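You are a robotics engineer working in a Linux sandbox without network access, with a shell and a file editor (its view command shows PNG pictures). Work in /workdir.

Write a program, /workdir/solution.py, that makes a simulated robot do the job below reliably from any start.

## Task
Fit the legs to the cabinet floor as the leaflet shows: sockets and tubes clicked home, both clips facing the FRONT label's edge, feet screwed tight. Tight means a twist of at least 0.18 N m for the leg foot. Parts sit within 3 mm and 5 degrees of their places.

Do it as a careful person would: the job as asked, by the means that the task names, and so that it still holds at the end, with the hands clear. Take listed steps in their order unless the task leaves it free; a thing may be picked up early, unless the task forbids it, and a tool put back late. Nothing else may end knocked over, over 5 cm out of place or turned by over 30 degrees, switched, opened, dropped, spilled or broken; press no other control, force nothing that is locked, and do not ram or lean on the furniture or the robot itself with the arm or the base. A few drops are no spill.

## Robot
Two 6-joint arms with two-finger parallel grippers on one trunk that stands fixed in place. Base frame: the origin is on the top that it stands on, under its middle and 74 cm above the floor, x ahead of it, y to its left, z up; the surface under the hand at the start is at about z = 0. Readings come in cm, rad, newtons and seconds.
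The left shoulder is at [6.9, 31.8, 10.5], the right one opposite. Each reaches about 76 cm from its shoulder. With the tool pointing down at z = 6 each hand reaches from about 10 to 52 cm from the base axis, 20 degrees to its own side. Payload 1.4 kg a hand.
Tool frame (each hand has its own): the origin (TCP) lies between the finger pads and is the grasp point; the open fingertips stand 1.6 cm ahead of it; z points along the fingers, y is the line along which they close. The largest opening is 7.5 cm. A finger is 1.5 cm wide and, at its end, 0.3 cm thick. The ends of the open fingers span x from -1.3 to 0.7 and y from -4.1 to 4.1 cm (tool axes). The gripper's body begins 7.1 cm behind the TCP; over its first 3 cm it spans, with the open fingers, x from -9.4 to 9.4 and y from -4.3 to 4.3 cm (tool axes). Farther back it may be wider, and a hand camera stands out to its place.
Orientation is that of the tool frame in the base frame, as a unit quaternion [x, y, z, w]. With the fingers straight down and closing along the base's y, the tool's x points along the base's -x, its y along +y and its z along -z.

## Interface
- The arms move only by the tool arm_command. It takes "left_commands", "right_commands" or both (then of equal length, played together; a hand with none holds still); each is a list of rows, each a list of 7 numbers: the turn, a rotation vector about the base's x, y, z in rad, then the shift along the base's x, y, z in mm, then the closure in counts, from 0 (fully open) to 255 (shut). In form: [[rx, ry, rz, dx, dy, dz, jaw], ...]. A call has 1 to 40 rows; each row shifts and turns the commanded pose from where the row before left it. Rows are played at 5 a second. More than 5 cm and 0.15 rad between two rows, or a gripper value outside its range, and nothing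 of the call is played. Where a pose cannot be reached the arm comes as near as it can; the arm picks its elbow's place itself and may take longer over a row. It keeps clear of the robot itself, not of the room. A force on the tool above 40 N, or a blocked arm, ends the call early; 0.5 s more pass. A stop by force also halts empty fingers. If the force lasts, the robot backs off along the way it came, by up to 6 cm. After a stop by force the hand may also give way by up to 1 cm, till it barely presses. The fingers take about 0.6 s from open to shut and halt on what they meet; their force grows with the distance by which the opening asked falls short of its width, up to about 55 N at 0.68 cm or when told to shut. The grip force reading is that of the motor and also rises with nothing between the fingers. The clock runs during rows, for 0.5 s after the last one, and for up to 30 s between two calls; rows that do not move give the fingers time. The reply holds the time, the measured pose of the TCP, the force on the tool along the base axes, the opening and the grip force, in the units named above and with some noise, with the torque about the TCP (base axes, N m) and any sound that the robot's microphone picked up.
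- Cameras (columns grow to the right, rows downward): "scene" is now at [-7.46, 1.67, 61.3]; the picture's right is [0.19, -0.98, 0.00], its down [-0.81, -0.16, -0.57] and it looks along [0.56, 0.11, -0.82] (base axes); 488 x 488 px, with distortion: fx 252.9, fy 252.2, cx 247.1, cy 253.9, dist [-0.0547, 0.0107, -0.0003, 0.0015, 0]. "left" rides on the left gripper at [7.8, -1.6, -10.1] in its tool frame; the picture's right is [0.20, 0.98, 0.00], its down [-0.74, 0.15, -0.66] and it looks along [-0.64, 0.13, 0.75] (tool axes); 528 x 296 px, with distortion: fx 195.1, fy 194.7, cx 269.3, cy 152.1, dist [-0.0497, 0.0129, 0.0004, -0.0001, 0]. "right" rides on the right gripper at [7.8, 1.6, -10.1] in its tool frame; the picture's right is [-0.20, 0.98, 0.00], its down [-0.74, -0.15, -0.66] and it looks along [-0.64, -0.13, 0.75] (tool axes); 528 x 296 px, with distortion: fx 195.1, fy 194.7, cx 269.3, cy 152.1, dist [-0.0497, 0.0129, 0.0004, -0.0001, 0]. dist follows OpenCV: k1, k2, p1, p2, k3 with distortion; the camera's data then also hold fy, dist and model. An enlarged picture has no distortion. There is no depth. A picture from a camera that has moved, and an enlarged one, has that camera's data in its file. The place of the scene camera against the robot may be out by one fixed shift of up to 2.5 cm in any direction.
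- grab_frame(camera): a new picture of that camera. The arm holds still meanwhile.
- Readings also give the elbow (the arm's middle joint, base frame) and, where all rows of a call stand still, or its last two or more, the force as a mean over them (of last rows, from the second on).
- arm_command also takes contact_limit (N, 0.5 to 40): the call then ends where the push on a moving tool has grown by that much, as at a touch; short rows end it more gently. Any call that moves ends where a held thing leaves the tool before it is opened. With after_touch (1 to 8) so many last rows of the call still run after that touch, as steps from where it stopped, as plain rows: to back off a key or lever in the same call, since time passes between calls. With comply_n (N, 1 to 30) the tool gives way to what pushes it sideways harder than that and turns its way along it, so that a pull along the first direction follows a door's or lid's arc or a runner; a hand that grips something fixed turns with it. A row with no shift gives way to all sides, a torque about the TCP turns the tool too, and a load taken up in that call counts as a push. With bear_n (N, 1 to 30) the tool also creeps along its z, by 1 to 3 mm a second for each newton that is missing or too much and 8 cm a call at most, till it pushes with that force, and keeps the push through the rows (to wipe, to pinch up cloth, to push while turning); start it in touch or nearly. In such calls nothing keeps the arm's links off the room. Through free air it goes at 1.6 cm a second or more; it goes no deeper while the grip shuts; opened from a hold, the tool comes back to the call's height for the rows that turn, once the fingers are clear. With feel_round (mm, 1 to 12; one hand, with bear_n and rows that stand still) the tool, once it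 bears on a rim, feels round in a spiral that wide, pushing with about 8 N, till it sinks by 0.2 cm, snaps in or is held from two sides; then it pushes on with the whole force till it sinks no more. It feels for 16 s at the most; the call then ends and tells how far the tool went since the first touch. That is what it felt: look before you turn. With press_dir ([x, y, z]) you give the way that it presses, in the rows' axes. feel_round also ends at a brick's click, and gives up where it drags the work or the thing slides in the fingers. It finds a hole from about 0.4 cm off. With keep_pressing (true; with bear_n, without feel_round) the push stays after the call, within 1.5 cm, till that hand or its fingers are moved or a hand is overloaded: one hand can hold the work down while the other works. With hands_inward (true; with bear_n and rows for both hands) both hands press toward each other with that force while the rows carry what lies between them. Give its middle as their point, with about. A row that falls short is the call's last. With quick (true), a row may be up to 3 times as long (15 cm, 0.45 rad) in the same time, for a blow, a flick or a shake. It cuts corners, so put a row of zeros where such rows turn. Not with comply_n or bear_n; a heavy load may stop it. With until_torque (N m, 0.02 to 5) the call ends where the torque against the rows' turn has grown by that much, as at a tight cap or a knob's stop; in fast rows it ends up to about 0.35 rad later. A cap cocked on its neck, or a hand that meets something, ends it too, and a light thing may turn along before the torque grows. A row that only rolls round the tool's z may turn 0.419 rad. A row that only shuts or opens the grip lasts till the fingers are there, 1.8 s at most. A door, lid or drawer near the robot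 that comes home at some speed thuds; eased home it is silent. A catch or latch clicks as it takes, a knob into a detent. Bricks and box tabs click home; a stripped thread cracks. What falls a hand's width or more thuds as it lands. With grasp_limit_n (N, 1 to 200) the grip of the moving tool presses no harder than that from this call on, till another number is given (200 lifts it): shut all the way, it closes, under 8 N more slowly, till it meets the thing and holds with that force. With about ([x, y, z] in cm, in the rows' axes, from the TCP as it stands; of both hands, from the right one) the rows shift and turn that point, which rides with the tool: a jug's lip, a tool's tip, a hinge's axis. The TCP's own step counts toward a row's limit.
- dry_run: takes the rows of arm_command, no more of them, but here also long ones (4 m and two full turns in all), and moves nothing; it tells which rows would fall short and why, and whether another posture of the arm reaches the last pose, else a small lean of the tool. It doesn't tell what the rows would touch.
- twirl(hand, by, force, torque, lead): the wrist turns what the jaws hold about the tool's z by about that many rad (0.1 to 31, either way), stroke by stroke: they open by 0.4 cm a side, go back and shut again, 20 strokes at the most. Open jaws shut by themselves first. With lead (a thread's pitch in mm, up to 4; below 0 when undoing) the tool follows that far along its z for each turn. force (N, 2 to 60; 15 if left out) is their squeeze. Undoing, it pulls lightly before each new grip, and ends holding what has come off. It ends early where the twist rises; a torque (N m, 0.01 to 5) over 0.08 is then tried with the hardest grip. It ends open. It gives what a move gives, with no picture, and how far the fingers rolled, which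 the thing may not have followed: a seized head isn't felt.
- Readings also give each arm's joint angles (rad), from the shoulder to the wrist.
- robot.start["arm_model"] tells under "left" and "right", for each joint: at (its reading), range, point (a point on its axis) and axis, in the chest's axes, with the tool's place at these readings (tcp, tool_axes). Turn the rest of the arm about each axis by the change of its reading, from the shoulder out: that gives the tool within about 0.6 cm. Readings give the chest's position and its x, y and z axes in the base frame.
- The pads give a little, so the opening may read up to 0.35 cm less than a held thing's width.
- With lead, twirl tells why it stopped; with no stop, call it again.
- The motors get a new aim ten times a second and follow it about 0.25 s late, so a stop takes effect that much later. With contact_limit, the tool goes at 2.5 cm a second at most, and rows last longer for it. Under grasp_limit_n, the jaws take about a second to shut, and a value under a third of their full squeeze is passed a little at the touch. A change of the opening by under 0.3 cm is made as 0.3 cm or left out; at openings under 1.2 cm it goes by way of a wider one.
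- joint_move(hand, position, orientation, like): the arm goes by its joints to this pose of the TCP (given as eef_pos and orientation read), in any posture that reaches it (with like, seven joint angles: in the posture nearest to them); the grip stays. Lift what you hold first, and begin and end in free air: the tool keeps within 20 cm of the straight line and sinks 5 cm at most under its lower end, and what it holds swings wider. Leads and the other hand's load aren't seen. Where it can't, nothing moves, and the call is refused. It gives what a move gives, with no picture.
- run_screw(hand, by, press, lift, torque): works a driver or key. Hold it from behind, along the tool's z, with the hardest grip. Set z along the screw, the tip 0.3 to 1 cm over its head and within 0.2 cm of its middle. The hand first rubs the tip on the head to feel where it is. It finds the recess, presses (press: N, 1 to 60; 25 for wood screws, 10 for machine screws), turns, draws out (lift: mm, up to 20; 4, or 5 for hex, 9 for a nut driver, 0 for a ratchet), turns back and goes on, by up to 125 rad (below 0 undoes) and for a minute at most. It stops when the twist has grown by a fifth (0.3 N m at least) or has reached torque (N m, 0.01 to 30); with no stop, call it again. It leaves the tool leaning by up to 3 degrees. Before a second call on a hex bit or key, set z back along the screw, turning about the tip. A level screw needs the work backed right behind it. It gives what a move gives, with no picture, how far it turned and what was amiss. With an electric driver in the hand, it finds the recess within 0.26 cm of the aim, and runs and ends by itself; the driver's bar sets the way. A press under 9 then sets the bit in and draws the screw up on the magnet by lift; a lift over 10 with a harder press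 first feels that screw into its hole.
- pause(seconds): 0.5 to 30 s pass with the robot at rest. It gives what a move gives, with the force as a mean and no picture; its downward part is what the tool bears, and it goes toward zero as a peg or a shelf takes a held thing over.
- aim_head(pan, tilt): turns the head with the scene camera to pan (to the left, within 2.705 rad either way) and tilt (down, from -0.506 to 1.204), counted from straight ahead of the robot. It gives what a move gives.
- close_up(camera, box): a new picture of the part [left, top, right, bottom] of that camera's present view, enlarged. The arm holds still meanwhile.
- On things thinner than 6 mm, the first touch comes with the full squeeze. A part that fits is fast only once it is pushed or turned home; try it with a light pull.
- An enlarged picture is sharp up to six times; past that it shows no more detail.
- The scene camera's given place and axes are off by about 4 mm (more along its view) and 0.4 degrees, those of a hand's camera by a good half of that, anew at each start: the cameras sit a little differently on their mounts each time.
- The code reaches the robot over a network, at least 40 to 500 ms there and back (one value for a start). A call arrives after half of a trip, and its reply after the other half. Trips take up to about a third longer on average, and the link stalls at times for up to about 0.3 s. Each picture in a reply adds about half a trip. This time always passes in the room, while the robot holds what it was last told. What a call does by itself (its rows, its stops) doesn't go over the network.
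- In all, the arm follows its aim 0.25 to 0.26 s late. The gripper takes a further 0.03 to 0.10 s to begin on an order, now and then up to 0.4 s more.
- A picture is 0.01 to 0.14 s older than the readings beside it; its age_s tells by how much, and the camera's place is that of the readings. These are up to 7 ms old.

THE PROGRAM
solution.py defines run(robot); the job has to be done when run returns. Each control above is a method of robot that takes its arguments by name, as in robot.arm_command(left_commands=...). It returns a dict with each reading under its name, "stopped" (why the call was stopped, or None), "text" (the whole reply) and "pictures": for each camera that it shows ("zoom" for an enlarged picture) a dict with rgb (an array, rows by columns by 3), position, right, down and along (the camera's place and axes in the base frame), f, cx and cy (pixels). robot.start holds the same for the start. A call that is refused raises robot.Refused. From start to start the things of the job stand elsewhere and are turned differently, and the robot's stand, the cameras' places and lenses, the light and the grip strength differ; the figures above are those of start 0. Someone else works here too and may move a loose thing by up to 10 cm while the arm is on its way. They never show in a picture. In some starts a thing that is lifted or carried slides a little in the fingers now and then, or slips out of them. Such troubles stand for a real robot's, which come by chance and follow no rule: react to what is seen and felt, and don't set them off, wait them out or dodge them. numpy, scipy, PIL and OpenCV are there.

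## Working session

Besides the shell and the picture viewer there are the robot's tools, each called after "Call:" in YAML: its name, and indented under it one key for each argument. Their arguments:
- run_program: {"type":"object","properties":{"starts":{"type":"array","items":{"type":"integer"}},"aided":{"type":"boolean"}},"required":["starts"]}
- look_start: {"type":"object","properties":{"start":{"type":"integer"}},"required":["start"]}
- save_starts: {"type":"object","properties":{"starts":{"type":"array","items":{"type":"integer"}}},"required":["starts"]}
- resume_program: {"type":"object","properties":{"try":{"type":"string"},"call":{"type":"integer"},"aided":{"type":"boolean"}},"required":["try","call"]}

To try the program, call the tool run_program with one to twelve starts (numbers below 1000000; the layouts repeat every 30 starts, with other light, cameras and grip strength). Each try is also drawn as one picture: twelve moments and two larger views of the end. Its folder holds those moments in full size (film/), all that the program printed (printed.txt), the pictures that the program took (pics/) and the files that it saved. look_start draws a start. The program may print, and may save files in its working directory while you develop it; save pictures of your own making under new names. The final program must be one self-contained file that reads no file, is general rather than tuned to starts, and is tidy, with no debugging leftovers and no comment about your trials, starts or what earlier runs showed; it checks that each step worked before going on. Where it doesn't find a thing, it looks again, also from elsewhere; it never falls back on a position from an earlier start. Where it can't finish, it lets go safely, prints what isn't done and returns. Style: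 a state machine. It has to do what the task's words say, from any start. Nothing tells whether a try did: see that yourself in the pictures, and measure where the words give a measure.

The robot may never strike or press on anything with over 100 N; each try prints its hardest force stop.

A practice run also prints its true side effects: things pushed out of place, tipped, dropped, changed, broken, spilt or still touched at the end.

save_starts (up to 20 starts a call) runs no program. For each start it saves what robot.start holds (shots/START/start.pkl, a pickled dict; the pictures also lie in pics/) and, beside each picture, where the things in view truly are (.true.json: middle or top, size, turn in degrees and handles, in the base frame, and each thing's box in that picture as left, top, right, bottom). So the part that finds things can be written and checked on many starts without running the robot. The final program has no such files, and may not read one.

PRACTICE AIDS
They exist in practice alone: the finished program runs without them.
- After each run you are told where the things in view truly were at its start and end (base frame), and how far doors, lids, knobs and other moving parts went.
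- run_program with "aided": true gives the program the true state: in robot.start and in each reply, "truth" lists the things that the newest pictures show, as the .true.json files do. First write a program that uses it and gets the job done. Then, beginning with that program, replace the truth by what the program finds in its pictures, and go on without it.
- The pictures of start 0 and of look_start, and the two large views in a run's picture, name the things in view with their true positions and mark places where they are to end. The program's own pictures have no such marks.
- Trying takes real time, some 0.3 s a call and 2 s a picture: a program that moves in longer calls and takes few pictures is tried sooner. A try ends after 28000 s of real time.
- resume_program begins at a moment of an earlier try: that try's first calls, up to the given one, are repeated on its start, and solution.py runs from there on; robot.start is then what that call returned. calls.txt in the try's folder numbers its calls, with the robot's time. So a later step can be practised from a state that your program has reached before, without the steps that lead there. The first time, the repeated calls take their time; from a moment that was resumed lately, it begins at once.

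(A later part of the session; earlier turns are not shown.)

```bash
cd /workdir && wc -l src/*.py && cat src/a_head.py src/b_kin.py
```

```text
   115 src/a_head.py
    72 src/b_kin.py
    96 src/c_view.py
   328 src/d_shape.py
   164 src/e_parts.py
   234 src/f_arm.py
    56 src/g_calib.py
   209 src/h_find.py
   449 src/i_plan.py
   113 src/j_eyes.py
   551 src/k_job.py
     5 src/z_run.py
  2392 total
"""Fits four legs (socket, tube, clip, foot) to a cabinet floor. Lengths are in cm, angles in rad."""
import math
from functools import cache, cached_property
from typing import NamedTuple

import cv2
import numpy as np
from scipy import ndimage
from scipy.optimize import least_squares, linear_sum_assignment
from scipy.spatial import ConvexHull
from scipy.spatial.transform import Rotation

AHEAD, LEFT, UP = np.eye(3)
HANDS = ("left", "right")


def unit(v):
    v = np.asarray(v, float)
    return v / np.maximum(np.linalg.norm(v, axis=-1, keepdims=True), 1e-12)


def turn(rotvec):
    return Rotation.from_rotvec(rotvec).as_matrix()


def turn_about(axis, angle):
    return turn(np.multiply.outer(angle, axis))


def rotvec(matrix):
    return Rotation.from_matrix(matrix).as_rotvec()


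def wrap(angle):
    return (angle + np.pi) % (2 * np.pi) - np.pi


def turn_between(a, b):
    """The shortest rotation that takes direction a to direction b."""
    a, b = unit(a), unit(b)
    axis = np.cross(a, b)
    sine = np.linalg.norm(axis)
    if sine < 1e-9:
        return np.eye(3) if a @ b > 0 else turn(np.pi * unit(np.cross(a, [0.6, 0.8, 0.1])))
    return turn(axis / sine * math.atan2(sine, a @ b))


def tilt_of(directions):
    """The angle between unit vectors and straight up."""
    return np.arccos(np.clip(directions[..., 2], -1, 1))


class Pose:
    """A rigid placement, or a row of them: rotation R and position p."""

    def __init__(self, R=None, p=None):
        self.R = np.eye(3) if R is None else np.array(R, float)
        self.p = np.zeros(3) if p is None else np.array(p, float)
        if self.R.ndim > self.p.ndim + 1:
            self.p = np.tile(self.p, (len(self.R), 1))
        elif self.R.ndim < self.p.ndim + 1:
            self.R = np.tile(self.R, (len(self.p), 1, 1))

    def __getitem__(self, index):
        return Pose(self.R[index], self.p[index])

    def __matmul__(self, other):
        return Pose(self.R @ other.R, (self.R @ other.p[..., None])[..., 0] + self.p)

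    def __call__(self, points):
        return np.asarray(points, float) @ self.R.swapaxes(-1, -2) + (self.p if self.p.ndim == 1 else self.p[:, None])

    def inv(self):
        back = self.R.swapaxes(-1, -2)
        return Pose(back, -(back @ self.p[..., None])[..., 0])

    def shifted(self, shift):
        return Pose(self.R, self.p + shift)

    def turned(self, R, about):
        return Pose(R, about) @ self.shifted(-about)

    def toward(self, other, share):
        return Pose(turn(share * rotvec(other.R @ self.R.T)) @ self.R, self.p + share * (other.p - self.p))

    @property
    def axis(self):
        return self.R[..., 2]

    @property
    def yaw(self):
        return math.atan2(self.R[1, 0] - self.R[0, 1], self.R[0, 0] + self.R[1, 1])


def upright(p, yaw=0.0):
    return Pose(turn_about(UP, yaw), p)


def turning_point(before, after):
    """The x and y of the upright axis about which a pose has turned into another."""
    R = turn_about(UP, (after @ before.inv()).yaw)[:2, :2]
    return np.linalg.solve(np.eye(2) - R, after.p[:2] - R @ before.p[:2])


def small_motion(state):
    return Pose(turn(state[3:]), state[:3])


def grid(*axes):
    return np.stack(np.meshgrid(*axes, indexing="ij"), -1).reshape(-1, len(axes))


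class Trouble(Exception):
    """A step did not go as planned."""


# ---------------------------------------------------------------- arm geometry

SHOULDER_OUT, UPPER_ARM, WRIST_LINK = 2.0, 26.4, 7.4
FOREARM = np.array([24.5, 6.0])
TCP_FROM_WRIST = np.array([4.4, 0.0, 16.625])
TOOL_AT_ZERO = np.array([[0.0, 0, 1], [0, 1, 0], [-1, 0, 0]])


class Kinematics:
    """One arm. Its six angles are counted as on the right arm, with the wrist's yaw from its middle."""

    def __init__(self, model, chest):
        joints = [0, 1, 3, 4, 5, 6]
        side = np.sign(model["axis"][0][2])
        self.sign = np.array([side, 1, 1, 1, side, side])
        self.zero = np.array([0, 0, 0, 0, np.pi / 2, 0])
        ends = (np.array(model["range"])[joints] - self.zero[:, None]) * self.sign[:, None]
        self.low, self.high = ends.min(1), ends.max(1)
        self.base = np.array([model["point"][0][0], model["point"][0][1], model["point"][1][2] + chest[2]])

    def from_reading(self, angles):
        return (np.array(angles)[[0, 1, 3, 4, 5, 6]] - self.zero) * self.sign

    def to_reading(self, q):
        return np.insert(q * self.sign + self.zero, 2, 0.0).tolist()

    def chain(self, q):
        """Points on the joints' axes, the axes, and the tool's pose; takes one set of angles or a row of them."""
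        q = np.asarray(q).T
        swing = turn_about(UP, q[0])
        upper = swing @ turn_about(LEFT, q[1])
        fore = upper @ turn_about(LEFT, q[2] - np.pi / 2)
        link = fore @ turn_about(LEFT, q[3])
        tool = link @ turn_about(UP, -q[4]) @ turn_about(AHEAD, q[5]) @ TOOL_AT_ZERO
        shoulder = self.base + swing[..., 0] * SHOULDER_OUT
        elbow = shoulder + upper[..., 2] * UPPER_ARM
        knuckle = elbow + fore @ [FOREARM[0], 0, FOREARM[1]]
        wrist = knuckle + link[..., 0] * WRIST_LINK
        points = np.stack([self.base + 0 * wrist, shoulder, elbow, knuckle, wrist, wrist], -2)
        axes = np.stack([swing[..., 2], *[swing[..., 1]] * 3, -link[..., 2], tool[..., 2]], -2)
        return points, axes, Pose(tool, wrist + tool @ TCP_FROM_WRIST)

    def forward(self, q):
        return self.chain(q)[2]

    def jacobian(self, q):
        points, axes, tool = self.chain(q)
        return np.vstack([np.cross(axes, tool.p - points).T, axes.T])

    def inverse(self, R, p, offsets=0.0):
        """Joint angles and the room left to the nearest limit (below 0: out of reach); takes arrays of poses.
        The limits hold for the joints and for their motors, which read less by the offsets."""
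        wrist = p - R @ TCP_FROM_WRIST - self.base
        swing = np.arctan2(wrist[..., 1], wrist[..., 0])
        out = np.stack([np.cos(swing), np.sin(swing), 0 * swing], -1)
        side = np.stack([-np.sin(swing), np.cos(swing), 0 * swing], -1)
        along = R[..., 2]
        pitch = np.arctan2(-along[..., 2], (along * out).sum(-1))
        yaw = -np.arcsin(np.clip((along * side).sum(-1), -1, 1))
        link_up = out * np.sin(pitch)[..., None] + UP * np.cos(pitch)[..., None]
        roll = np.arctan2((R[..., 1] * link_up).sum(-1), -(R[..., 0] * link_up).sum(-1))
        r = np.hypot(wrist[..., 0], wrist[..., 1]) - SHOULDER_OUT - WRIST_LINK * np.cos(pitch)
        h = wrist[..., 2] + WRIST_LINK * np.sin(pitch)
        span, fore = np.hypot(r, h), np.linalg.norm(FOREARM)
        bend = np.arccos(np.clip((span ** 2 - UPPER_ARM ** 2 - fore ** 2) / (2 * UPPER_ARM * fore), -1, 1))
        shoulder = np.arctan2(r, h) - np.arctan2(fore * np.sin(bend), UPPER_ARM + fore * np.cos(bend))
        elbow = bend + math.atan2(FOREARM[1], FOREARM[0])
        q = np.stack([swing, shoulder, elbow, pitch + np.pi / 2 - shoulder - elbow, yaw, roll], -1)
        room = np.minimum(q - self.low - np.maximum(offsets, 0), self.high - q + np.minimum(offsets, 0)).min(-1)
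        return q, np.minimum(room, np.minimum(0.5 * (bend - 0.3), 0.1 * (r + WRIST_LINK * np.cos(pitch) - 6.0)))
```

```bash
cd /workdir && cat src/i_plan.py
```

```text
# ---------------------------------------------------------------- planning

POINTING_DOWN = np.diag([-1.0, 1, -1])
HOVER, PAD_MIDDLE = 5.0, -0.25
MARGINS = (0.0, -0.6, -1.2)
SPINS = np.radians(np.arange(0, 360, 15))
LEANS = np.radians([*range(-165, -50, 15), -52, -44, -36, -28, -20, -10, 0, 10, 20, 28, 36, 44, 52, *range(60, 181, 15)])
REGRIP_COST, SET_DOWN_COST, NO_WAY = 1.8, 3.0, 1e3
PRESS_FORCES = (20, 28, 35, 41, 45)
STAND_CHOICES = ((1, 10), (2, 10), (1, 80))


def tool_turn(heading, lean, roll=0.0):
    """The tool pointing down, but leaning toward a heading."""
    return turn_about(UP, heading) @ turn_about(LEFT, -np.asarray(lean)) @ turn_about(UP, roll) @ POINTING_DOWN


def finger_points():
    """Points on the outside of one finger, each with the room that it needs."""
    points = []
    for z in (1.55, 0.5, -0.7, -2.0, -3.3, -4.6, -6.0):
        back, thickness = max(-5.5, 0.85 * z - 1.85), min(2.7, 0.95 - 0.38 * z)
        for x in np.linspace(back, min(0.75, 2.1 - z), 2 + int(-back / 1.7)):
            points += [(x, y, z, 0.45 - 0.08 * z) for y in (0, thickness)]
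    return np.array(points)


FINGER_POINTS = finger_points()
PAD_POINTS = np.array([(x, y, z) for x, y, z in grid(np.arange(0.75, -6, -0.3), [-1, 1], np.arange(1.65, -4, -0.3))
                       if x > 0.85 * z - 2.0])
BODY_POINTS = np.vstack([grid(np.linspace(-9.4, 1, 5), np.linspace(-4.4, 4.4, 4), [-7.1], [1.1]),
                         grid([-9.4, -4.4, 1], [-4.4, 0, 4.4], [-10.1], [1.2]), grid([-4.4], [0], [-13, -17], [5.8]),
                         grid([1.5, 4.5], [0], [-12.0], [2.4]), grid([8.2], [-1.4, 1.4], [-10.5], [2.8])])


def opening_for(width, margin=0.0):
    return np.minimum(FULL_OPENING, width + 2.5 + 0.9 * margin)


def hand_points(openings):
    """For each opening, the points of the hand in the tool's frame, each with the room that it needs."""
    finger = FINGER_POINTS + np.multiply.outer(np.asarray(openings) / 2, [0, 1, 0, 0])[:, None]
    return np.concatenate([finger, finger * [1, -1, 1, 1], np.tile(BODY_POINTS, (len(finger), 1, 1))], 1)


class Take(NamedTuple):
    """How an arm takes a part: the tool's pose in the part's frame, the width held, and the opening to come with."""
    arm: Arm
    tool: Pose
    width: float
    opening: float


class Grasps:
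    """All ways to hold a kind of part: the tool's poses in the part's frame.
    Grasps of one family differ only by the part's symmetry."""

    def __init__(self, kind):
        rows = np.array([(spin, lean, *grip, number * len(LEANS) + index) for number, grip in enumerate(kind.grips)
                         for index, lean in enumerate(LEANS) for spin in ([np.pi / 2, -np.pi / 2] if grip.aside else SPINS)])
        spin, lean, height, width, cost, aside, ahead, family = rows.T
        tools = Pose(tool_turn(spin, lean), np.c_[aside, 0 * aside, height]) @ Pose(None, -np.outer(ahead, UP) - PAD_MIDDLE * AHEAD)
        free = np.ones(len(rows), bool)
        for spare in (0.5, 1.2, 2.5):
            points = hand_points(width + spare)
            gaps = kind.shape.gap(tools(points[..., :3]).reshape(-1, 3)).reshape(len(rows), -1)
            free &= (gaps - np.minimum(points[..., 3] - 0.3, np.where(points[..., 2] > -7.05, 0.15, 1))).min(1) > 0
        for k in np.nonzero(free)[0]:
            free[k] = kind.shape.gap(tools[k](PAD_POINTS * [1, width[k] / 2 + 0.3, 1])).min() > 0.28
        self.tools, self.widths = tools[free], width[free]
        self.costs = (cost + 0.4 * np.sin(lean / 2) ** 2)[free]
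        self.families = np.unique(family[free], return_inverse=True)[1] if kind.round else np.arange(free.sum())

    def take(self, arm, number, margin=0.0):
        return Take(arm, self.tools[number], self.widths[number], opening_for(self.widths[number], margin))

    def by_family(self, costs):
        best = np.full(self.families.max() + 1, NO_WAY)
        np.minimum.at(best, self.families, costs)
        return best


grasps_of = cache(Grasps)


class Surroundings:
    """What one arm has to keep clear of: things, and the rest of the robot.
    A margin above 0 keeps it farther from the things; one below 0 lets it work in cramped places."""

    def __init__(self, arm, things=(), robot=(), floor=0.0, margin=0.0):
        self.arm, self.floor, self.margin = arm, floor, margin
        self.margins = {body: -0.2 if body.shape in (BOARD, HOLDER) else margin for body in things}
        self.margins.update({body: min(margin, 0.0) for body in robot})

    def gaps(self, points, needs):
        """The room that is left round each point, up to a few cm."""
        gaps = np.minimum(points[:, 2] - self.floor + 0.2, WORK_AREA[1, 0] - points[:, 0]) - needs
        low, high = points.min(0), points.max(0)
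        for body, margin in self.margins.items():
            middle, reach = body.middle, body.shape.radius + 3 + max(0, margin)
            if np.linalg.norm(middle - np.clip(middle, low, high)) < reach + 6:
                away = points - middle
                near = np.nonzero(np.einsum("ni,ni->n", away, away) < (reach + needs) ** 2)[0]
                kept = np.maximum(needs[near] + margin, -0.3 if body.shape is LEAFLET else 0.1)
                gaps[near] = np.minimum(gaps[near], body.gap(points[near]) - kept)
        return gaps

    def clearance(self, q, openings, load=None):
        """The least room that is left round the arm, for each set of joint angles."""
        joints, _, tools = self.arm.kin.chain(q)
        base, shoulder, elbow, knuckle, wrist = (joints[:, k, None] for k in range(5))
        hand = hand_points(np.broadcast_to(openings, len(q)))
        if load is not None:
            hand = np.concatenate([hand, np.tile(load, (len(q), 1, 1))], 1)
        points, needs = tools(hand[..., :3]), hand[..., 3]
        root, upper = base * [1, 1, 0], unit(elbow - shoulder)
        along = np.clip(((points - shoulder) * upper).sum(-1, keepdims=True), 0, UPPER_ARM)
        own = np.minimum(np.linalg.norm(points - shoulder - along * upper, axis=-1) - 5.9 - min(self.margin, 0),
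                         np.linalg.norm(points - root - UP * np.clip(points[..., 2:], 0, 11), axis=-1) - 5.2) - needs
        shares = np.linspace(0, 1, 5)[:, None]
        links = np.concatenate([shoulder + shares[2:] * (elbow - shoulder), elbow + shares[1:] * (knuckle - elbow), wrist], 1)
        points, needs = np.concatenate([points, links], 1), np.c_[needs, np.full(links.shape[:2], 6.0)]
        gaps = self.gaps(points.reshape(-1, 3), needs.ravel()).reshape(needs.shape)
        reach_out = ((wrist - base)[:, 0, :2] * np.c_[np.cos(q[:, 0]), np.sin(q[:, 0])]).sum(1)
        return np.minimum(np.minimum(gaps.min(1), own.min(1) + 0.5), reach_out - 6.5)

    def visit_costs(self, tools, widths, rise=HOVER):
        """How awkward it is to come straight down to each of the tool poses and to leave again, with the fingers open."""
        costs = np.full(len(tools.p), NO_WAY)
        lean, slant = tilt_of(-tools.axis), np.abs(tools.R[:, 2, 1])
        at = np.nonzero((lean < 0.95) & (slant < 0.3))[0]
        levels = [self.arm.solve(tools.R[at], tools.p[at] + UP * height) for height in (0, rise / 2, rise)]
        room = np.min([level[1] for level in levels], 0)
        keep = room > 0.03
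        at, room, angles = at[keep], room[keep], [level[0][keep] for level in levels]
        widths, clear = np.broadcast_to(widths, len(costs))[at], np.full(len(at), 9.0)
        for q in angles:
            free = clear >= 0
            if free.any():
                clear[free] = np.minimum(clear[free], self.clearance(q[free], opening_for(widths[free], self.margin)))
        cost = (0.9 * lean[at] ** 2 + 0.8 * np.maximum(0, 1 - room / 0.15) ** 2 + 0.9 * np.maximum(0, 1 - clear / 1.2) ** 2
                + 2 * slant[at] + 0.04 * angles[0][:, 5] ** 2)
        costs[at] = np.where(clear >= 0, cost, NO_WAY)
        return costs + self.arm.misgivings(tools)

    def lifted(self, q, height):
        """Joint angles that hold the tool so much higher, leaning outward as far as that takes."""
        try:
            return self.arm.angles_for(self.arm.kin.forward(q).shifted(UP * height), 1.2) if height else q
        except Trouble:
            return q

    def route(self, goal, opening, load=None):
        """A quick way to the goal's joint angles that keeps well clear of everything."""
        start, heights = self.arm.angles, (0, 4, 9, 15)
        ups, downs = ([self.lifted(q, height) for height in heights] for q in (start, goal))
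        tucked = [np.array([q[0], -0.1, 1.6, 1.3, 0, q[5]]) for q in (start, goal)]
        detours = [tucked, tucked[:1], tucked[1:], [np.mean(tucked, 0) + [0, 0.35, -0.35, 0, 0, 0]]]
        ways = [[start, up, down, goal] for up in ups for down in downs]
        ways += [[start, ups[k], *detour, downs[k], goal] for k in (0, 2) for detour in detours]
        paths = [self.arm.rows_through(way) for way in ways]
        samples = [np.vstack([path, (path + np.vstack([start, path[:-1]])) / 2]) for path in paths]
        least = min(0, *self.clearance(np.array([start, goal]), opening, load)) - 0.25
        best, best_cost = None, np.inf
        for path, sample in sorted(zip(paths, samples), key=lambda pair: len(pair[0])):
            if len(path) < best_cost:
                clear = self.clearance(sample, opening, load)
                cost = len(path) + 0.6 * (np.maximum(0, 2.5 - clear) ** 2).sum() + NO_WAY * (clear.min() < least)
                if clear.min() > least - 0.4 and cost < best_cost:
                    best, best_cost = path, cost
        if best is None:
            raise Trouble(f"there is no free way for the {self.arm.side} arm")
        return best


def press_costs(arm, tools, spare=0.0):
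    """How awkward it is to push down hard from each tool pose. The push must have a short lever on the weak wrist joints,
    and the aim that it takes must keep the hand off the arm's own base."""
    q = arm.solve(tools.R, tools.p)[0]
    joints, axes, _ = arm.kin.chain(q)
    levers = np.cross(axes, tools.p[:, None] - joints)[..., 2]
    strained = q - arm.offsets - levers * PRESS_FORCES[-1] / 100 / JOINT_STIFFNESS
    longest, clear = np.abs(levers[:, 3:]).max(1), Surroundings(arm, floor=-np.inf).clearance(strained, 4.0)
    able = (longest < 10.5 + 25 * spare) & (-tools.axis[:, 2] > math.cos(0.53 + spare)) & (clear > 0.5 - 25 * spare)
    return np.where(able, 0.008 * longest ** 2, NO_WAY)


class Planner:
    """Chooses arms, grasps and places where a part can be set down and taken anew."""

    def __init__(self, world, arms):
        self.world, self.arms = world, arms

    def around(self, arm, without=None, extra=(), **options):
        other = next(other for other in self.arms.values() if other is not arm)
        parked = arm_base(other.kin, 1.5) + arm_links(other.kin, other.rest_angles, 3.0)
        parked.append(Body(PARKED_HAND, other.kin.forward(other.rest_angles)))
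        robot = [*parked, arm_base(arm.kin)[0], *POLE, HEAD, TRUNK_AXIS]
        return Surroundings(arm, [*self.world.bodies(without), *extra], robot, **options)

    def take_costs(self, arm, part, without=None, margin=0.0):
        grasps, around = grasps_of(part.kind), self.around(arm, without or part, [part], margin=margin)
        return around.visit_costs(part.pose @ grasps.tools, grasps.widths) + grasps.costs

    def seat_costs(self, arm, seat, tools, widths, without=None):
        """The cost of putting a part into its seat for each of the tool's poses in the part's frame."""
        kind, pose = seat.kind, self.world.board @ seat.pose
        tools = pose @ tools
        costs = self.around(arm, without).visit_costs(tools, widths, max(HOVER, kind.depth + 2))
        at = np.nonzero(costs < NO_WAY)[0]
        if len(at):
            q, shut = arm.solve(tools.R[at], tools.p[at])[0], np.broadcast_to(widths, len(costs))[at]
            costs[at] += NO_WAY * (self.around(arm, without, margin=MARGINS[-1]).clearance(q, shut) < 0)
            costs[at] += np.minimum(press_costs(arm, tools[at]), REGRIP_COST) * (kind in (SOCKET, TUBE))
        return costs

    def free_spots(self, part, size):
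        """Places on the table or on the board with so much room round them, those between the arms first."""
        others = [body for body in self.world.bodies(part) if body.shape is not BOARD] + POLE
        others += [body for arm in self.arms.values() for body in arm_base(arm.kin)]
        spots = grid(np.arange(12, 50, 6.0), np.arange(-60, 61, 6.0), [0.0])
        on_board = self.world.board.inv()(spots)[:, :2]
        inset = (np.array([13, 20]) - np.abs(on_board)).min(1)
        off_holes = np.linalg.norm(on_board[:, None] - HOLES[:, :2], axis=2).min(1)
        spots[:, 2] = BOARD_TOP * (inset > 0)
        free = ((inset > size + 1) & (off_holes > size + 3) | (inset < -size - 3)) & (np.abs(on_board[:, 1]) < 42)
        free &= np.linalg.norm(spots, axis=1) > 18
        free &= np.min([body.gap(spots + UP * height) for body in others for height in (0.5, 3)], 0) > size + 3
        return spots[free][np.argsort(np.linalg.norm(spots[free] - [26, 0, 0], axis=1))]

    def stands(self, part, posture, count):
        """Free places for the part in one posture."""
        if part.kind.has_yaw(posture):
            spots = self.free_spots(part, part.shape.radius)[:count]
            return [upright(spot, yaw) @ posture for spot in spots for yaw in np.arange(0, 6.2, np.pi / 6)]
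        return [upright(spot) @ posture for spot in self.free_spots(part, 3.0)[:3 * count]]

    def family_costs(self, kind, costs_of):
        return np.concatenate([grasps_of(kind).by_family(costs_of(arm)) for arm in self.arms.values()])

    def direct_costs(self, seat, without=None):
        grasps = grasps_of(seat.kind)
        return self.family_costs(seat.kind, lambda arm: self.seat_costs(arm, seat, grasps.tools, grasps.widths, without))

    def stand_values(self, part, seat, postures, count, margin=0.0):
        """Stands for the part, the cost of each grasp family there, and the cost of all that is left to do from there."""
        stands = [pose for posture in part.kind.postures[:postures] for pose in self.stands(part, posture, count)]
        costs = np.array([self.family_costs(part.kind, lambda arm: self.take_costs(arm, Part(part.kind, pose), part, margin))
                          for pose in stands]).reshape(len(stands), -1)
        onward = self.direct_costs(seat, part)
        for _ in range(3):
            values = SET_DOWN_COST + (costs + onward).min(1, initial=NO_WAY)
            onward = np.minimum(onward, (costs + values[:, None]).min(0, initial=NO_WAY))
        return stands, costs, values

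    def choose_part(self, seat):
        """The part for this seat, so that as many parts as can be go straight into their seats."""
        kind = seat.kind
        parts = [part for part in self.world.parts if part.kind is kind]
        seats = [seat] + [s for s in self.world.seats if s.kind is kind and s.state == "empty" and s is not seat]
        take = np.array([self.family_costs(kind, lambda arm: self.take_costs(arm, part)) for part in parts])
        put = np.array([self.direct_costs(s) for s in seats])
        costs = np.minimum((take[:, None] + put).min(2), SET_DOWN_COST + 2 + np.minimum(take.min(1), 2)[:, None])
        costs[:, 0] += take.min(1) * (take.min(1) >= NO_WAY) - 10
        rows, columns = linear_sum_assignment(costs)
        return parts[rows[columns == 0][0]] if 0 in columns else parts[0]

    def plan_pick(self, part, seat, aside=False):
        """How to take the part for a seat, and where to set it down first, if that is needed or asked for; or None."""
        return next(filter(None, (self.plan_pick_with(margin, part, seat, aside) for margin in MARGINS)), None)

    def plan_pick_with(self, margin, part, seat, aside):
        grasps = grasps_of(part.kind)
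        take = {arm: self.take_costs(arm, part, margin=margin) for arm in self.arms.values()}
        first = self.family_costs(part.kind, take.get)
        total, stand = first + self.direct_costs(seat, part) + NO_WAY * aside, None
        for choice in STAND_CHOICES:
            good_enough = SET_DOWN_COST + 1.5 + first.min() if choice is STAND_CHOICES[0] else NO_WAY
            if first.min() < NO_WAY and total.min() > good_enough:
                stands, costs, values = self.stand_values(part, seat, *choice, margin)
                by_way = first + costs + values[:, None]
                if by_way.min(initial=NO_WAY) < total.min():
                    best = np.argmin(by_way.min(1))
                    total, stand = by_way[best], stands[best]
        if total.min() >= NO_WAY:
            return None
        number, family = divmod(np.argmin(total), len(total) // 2)
        arm = list(self.arms.values())[number]
        return grasps.take(arm, np.argmin(take[arm] + NO_WAY * (grasps.families != family)), margin), stand

    def plan_clearing(self, blocked):
        """A part that lies in the way of another, its seat, and the plan to set it aside; or None."""
        neighbours = [part for part in self.world.parts if part is not blocked and blocked.gap(part.corners).min() < 6]
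        for part in sorted(neighbours, key=lambda part: blocked.gap(part.corners).min()):
            seat = next(seat for seat in self.world.seats if seat.kind is part.kind and seat.state == "empty")
            plan = self.plan_pick(part, seat, aside=True)
            if plan:
                return part, seat, plan
        return None

    def plan_shift(self, part):
        """For a part that no chain of proper grasps brings to its seat: how to take it, if need be with the fingers
        round it any way, and the tool's pose to let it go in a free place, as upright as can be."""
        grasps = grasps_of(part.kind)
        heading, lean, roll, rise = grid(SPINS, np.radians([0, 15, 28, 38, 46, 52]), SPINS[::2], [0, 0.6, 1.2, 1.8]).T
        any_way = part.pose.inv() @ Pose(tool_turn(heading, lean, roll), part.corners.mean(0) + np.outer(rise, UP))
        tools = Pose(np.concatenate([grasps.tools.R, any_way.R]), np.concatenate([grasps.tools.p, any_way.p]))
        widths = np.r_[grasps.widths, np.full(len(rise), FULL_OPENING)]
        unfit = np.r_[grasps.costs, 3 + rise] + 3 * np.abs(tools.R[:, 2, 1]) + 6 * np.maximum(tilt_of(-tools.axis) - 0.7, 0)
        for margin in MARGINS:
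            costs = {arm: self.around(arm, part, [part], margin=margin).visit_costs(part.pose @ tools, widths) + unfit
                     for arm in self.arms.values()}
            arm = min(costs, key=lambda arm: costs[arm].min())
            best = np.argmin(costs[arm])
            goal = self.plan_release(arm, part, tools[best].inv(), widths[best]) if costs[arm][best] < NO_WAY else None
            if goal:
                return Take(arm, tools[best], widths[best], opening_for(widths[best], margin)), goal
        raise Trouble(f"no hand can take the {part.kind.name} at {part.middle.round(1)}")

    def plan_release(self, arm, part, hold, width):
        turns = tool_turn(*grid(SPINS, np.radians(np.arange(0, 53, 4)), [0, np.pi]).T)
        held, options = Pose(turns) @ hold, []
        under = np.c_[held(part.shape.middle[None])[:, 0, :2], held(part.shape.corners)[..., 2].min(1) - 0.2]
        for spot in self.free_spots(part, 6.0)[:24]:
            tools = Pose(turns, spot - under)
            costs = self.around(arm, part).visit_costs(tools, width) + 6 * np.maximum(tilt_of(held.axis) - 0.15, 0)
            options.append((costs.min() + 0.25 * spot[2], tools[np.argmin(costs)]))
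        cost, tool = min(options, key=lambda option: option[0], default=(NO_WAY, None))
        return tool if cost < NO_WAY else None

    def plan_put(self, arm, part, hold, width, seat=None, stand=None):
        """The best pose of the tool to put the held part into its seat or on the stand, or None."""
        tools = upright(np.zeros(3), SPINS if part.kind.round else np.zeros(1)) @ hold.inv()
        if seat:
            pose, costs = self.world.board @ seat.pose, self.seat_costs(arm, seat, tools, width)
        else:
            by_margin = [self.around(arm, margin=margin).visit_costs(stand @ tools, width) - 2 * margin for margin in MARGINS]
            pose, costs = stand, np.min(by_margin, 0)
        tools = pose @ tools
        costs += 0.05 * np.abs(arm.solve(tools.R, tools.p)[0][:, 5] - arm.angles[5])
        return tools[np.argmin(costs)] if costs.min() < NO_WAY else None

    def plan_set_down(self, arm, part, hold, width, seat):
        """The tool's pose and the stand, to set a held part down where the rest is easiest; or two Nones."""
        for choice in STAND_CHOICES:
            stands, _, values = self.stand_values(part, seat, *choice)
            for k in np.argsort(values):
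                tool = self.plan_put(arm, part, hold, width, stand=stands[k]) if values[k] < NO_WAY else None
                if tool:
                    return tool, stands[k]
        return None, None

    def plan_regrip(self, seat, pose):
        """How to take a part anew where it sits, to push or turn it home."""
        grasps, options = grasps_of(seat.kind), []
        for arm in self.arms.values():
            costs = self.take_costs(arm, Part(seat.kind, pose), seat) + self.seat_costs(arm, seat, grasps.tools, grasps.widths, seat)
            if seat.kind is not CLIP:
                costs += NO_WAY * (press_costs(arm, pose @ grasps.tools) >= NO_WAY)
            options.append((costs.min(), arm, np.argmin(costs)))
        cost, arm, number = min(options, key=lambda option: option[0])
        if cost >= NO_WAY:
            raise Trouble(f"no hand can get at {seat}")
        return grasps.take(arm, number)

    def plan_strokes(self, seat):
        """The arm and the lean of its tool, and the headings between which it can turn a foot farthest."""
        grip, options, step = FOOT.grips[0], [], math.radians(6)
        headings, centre = np.arange(0, 6.2, step), (self.world.board @ seat.home)(UP * (grip.height + FOOT.loose / 2))
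        for arm in self.arms.values():
            around = self.around(arm, seat)
            for lean in np.radians([0, 6, 12, 18, 24, 30]):
                tools = Pose(tool_turn(headings, lean), centre)
                free = (around.visit_costs(tools, grip.width, 1.0) < NO_WAY) & (arm.solve(tools.R, tools.p)[1] > 0.06)
                runs = [np.argmin(np.append(np.roll(free, -k), False)) for k in range(len(free))]
                sweep = min(max(runs) - 1, 42) * step
                merit = sweep * (1 - lean) * 0.7 ** arm.misgivings(tools).max()
                options.append((merit, arm, lean, headings[np.argmax(runs)], sweep))
        _, arm, lean, first, sweep = max(options, key=lambda option: option[0])
        if sweep < 0.3:
            raise Trouble(f"no hand can turn {seat}")
        return arm, lean, first + sweep, first

    def calibration_tour(self, arm, around, count=6):
        """Postures, as unlike as can be, in which the hand's camera sees most of the board."""
        q, cameras = outlooks(arm)
        seen = in_sight(cameras, self.world.board(grid([-11, -4, 4, 11], np.linspace(-18, 18, 6), [0])), 45).mean(1)
        q = q[seen > min(0.7, 0.8 * seen.max())]
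        q = q[around.clearance(q, FULL_OPENING) > 0.5]
        if len(q) < count:
            raise Trouble(f"the {arm.side} hand cannot look at the cabinet floor")
        scaled, chosen = q * [2, 2, 2, 1, 1, 0.6], [np.argmin(np.abs(q - np.median(q, 0)).sum(1))]
        while len(chosen) < count:
            chosen.append(np.argmax(np.linalg.norm(scaled[:, None] - scaled[chosen], axis=2).min(1)))
        return q[chosen[:1] + sorted(chosen[1:], key=lambda k: q[k, 5])]

    def next_outlook(self, unseen, busy_arm):
        """The arm and the posture from which a hand's camera sees most of what has not been seen."""
        options = []
        for arm in self.arms.values():
            q, cameras = outlooks(arm)
            gains = in_sight(cameras, unseen.spots, 36) @ unseen.weights * (1.0 if arm is busy_arm else 0.8)
            best = np.argsort(-gains)[:150]
            for k in best[self.around(arm, floor=10.0).clearance(q[best], FULL_OPENING) > 0.5][:40]:
                screens = arm_base(arm.kin) + arm_links(arm.kin, q[k])[:1]
                options.append((unseen.weights @ unseen.seen_from(cameras.p[k], screens, cameras[k]) * (1.0 if arm is busy_arm else 0.8), arm, q[k]))
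        if not options:
            raise Trouble("no hand can look further")
        return max(options, key=lambda option: option[0])[1:]


class Unseen:
    """Spots on the table, each weighted by how likely it is that a part there has been overlooked."""

    def __init__(self, world):
        self.world = world
        spots = grid(np.arange(-2, 64, 4.0), world.board.p[1] + np.arange(-60, 56, 4.0), [3.0])
        self.spots = spots[Body(LEAFLET, world.leaflet).gap(spots) > 1]
        self.weights = np.ones(len(self.spots))

    def seen_from(self, eye, screens, camera=None):
        """Which spots, with the room for a part round them, are in full view."""
        around = (self.spots[:, None] + grid([-2, 2], [-2, 2], [0])).reshape(-1, 3)
        seen = unhidden(eye, around, self.world.bodies() + list(screens)).reshape(-1, 4).all(1)
        return seen & in_sight(camera, self.spots, 36) if camera else seen

    def strike(self, eye, screens, camera=None):
        self.weights[self.seen_from(eye, screens, camera)] *= 0.04
        if camera:
            self.weights[in_sight(camera, self.spots, 36)] *= 0.6
        for body in screens + self.world.bodies():
            self.weights[body.gap(self.spots) < 0.5] = 0


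def outlooks(arm):
    """Joint angles from which the hand's camera looks down on the table, and the camera's poses there."""
    heading, radius, height, lean, roll = grid(np.arange(-1.8, 1.81, 0.2), [15, 21, 27, 33, 39], [17, 23], [-0.3, 0, 0.3, 0.6],
                                               np.arange(-1.8, 1.81, 0.6)).T
    tools = Pose(tool_turn(heading, lean, roll), np.c_[radius * np.cos(heading), radius * np.sin(heading), height] + arm.kin.base * [1, 1, 0])
    q, room = arm.solve(tools.R, tools.p)
    usable = (room > 0.12) & (arm.misgivings(tools) < 0.1)
    return q[usable], tools[usable] @ arm.mount


def in_sight(cameras, points, farthest):
    """For each camera pose, which of the points lie well inside its picture and beside the fingers."""
    x, y, z = np.moveaxis(cameras.inv()(points), -1, 0)
    return (np.abs(x) < 1.1 * z) & (np.abs(y) < 0.65 * z) & ((y < 0.1 * z) | (np.abs(x) > 0.7 * z)) & (z < farthest)
```

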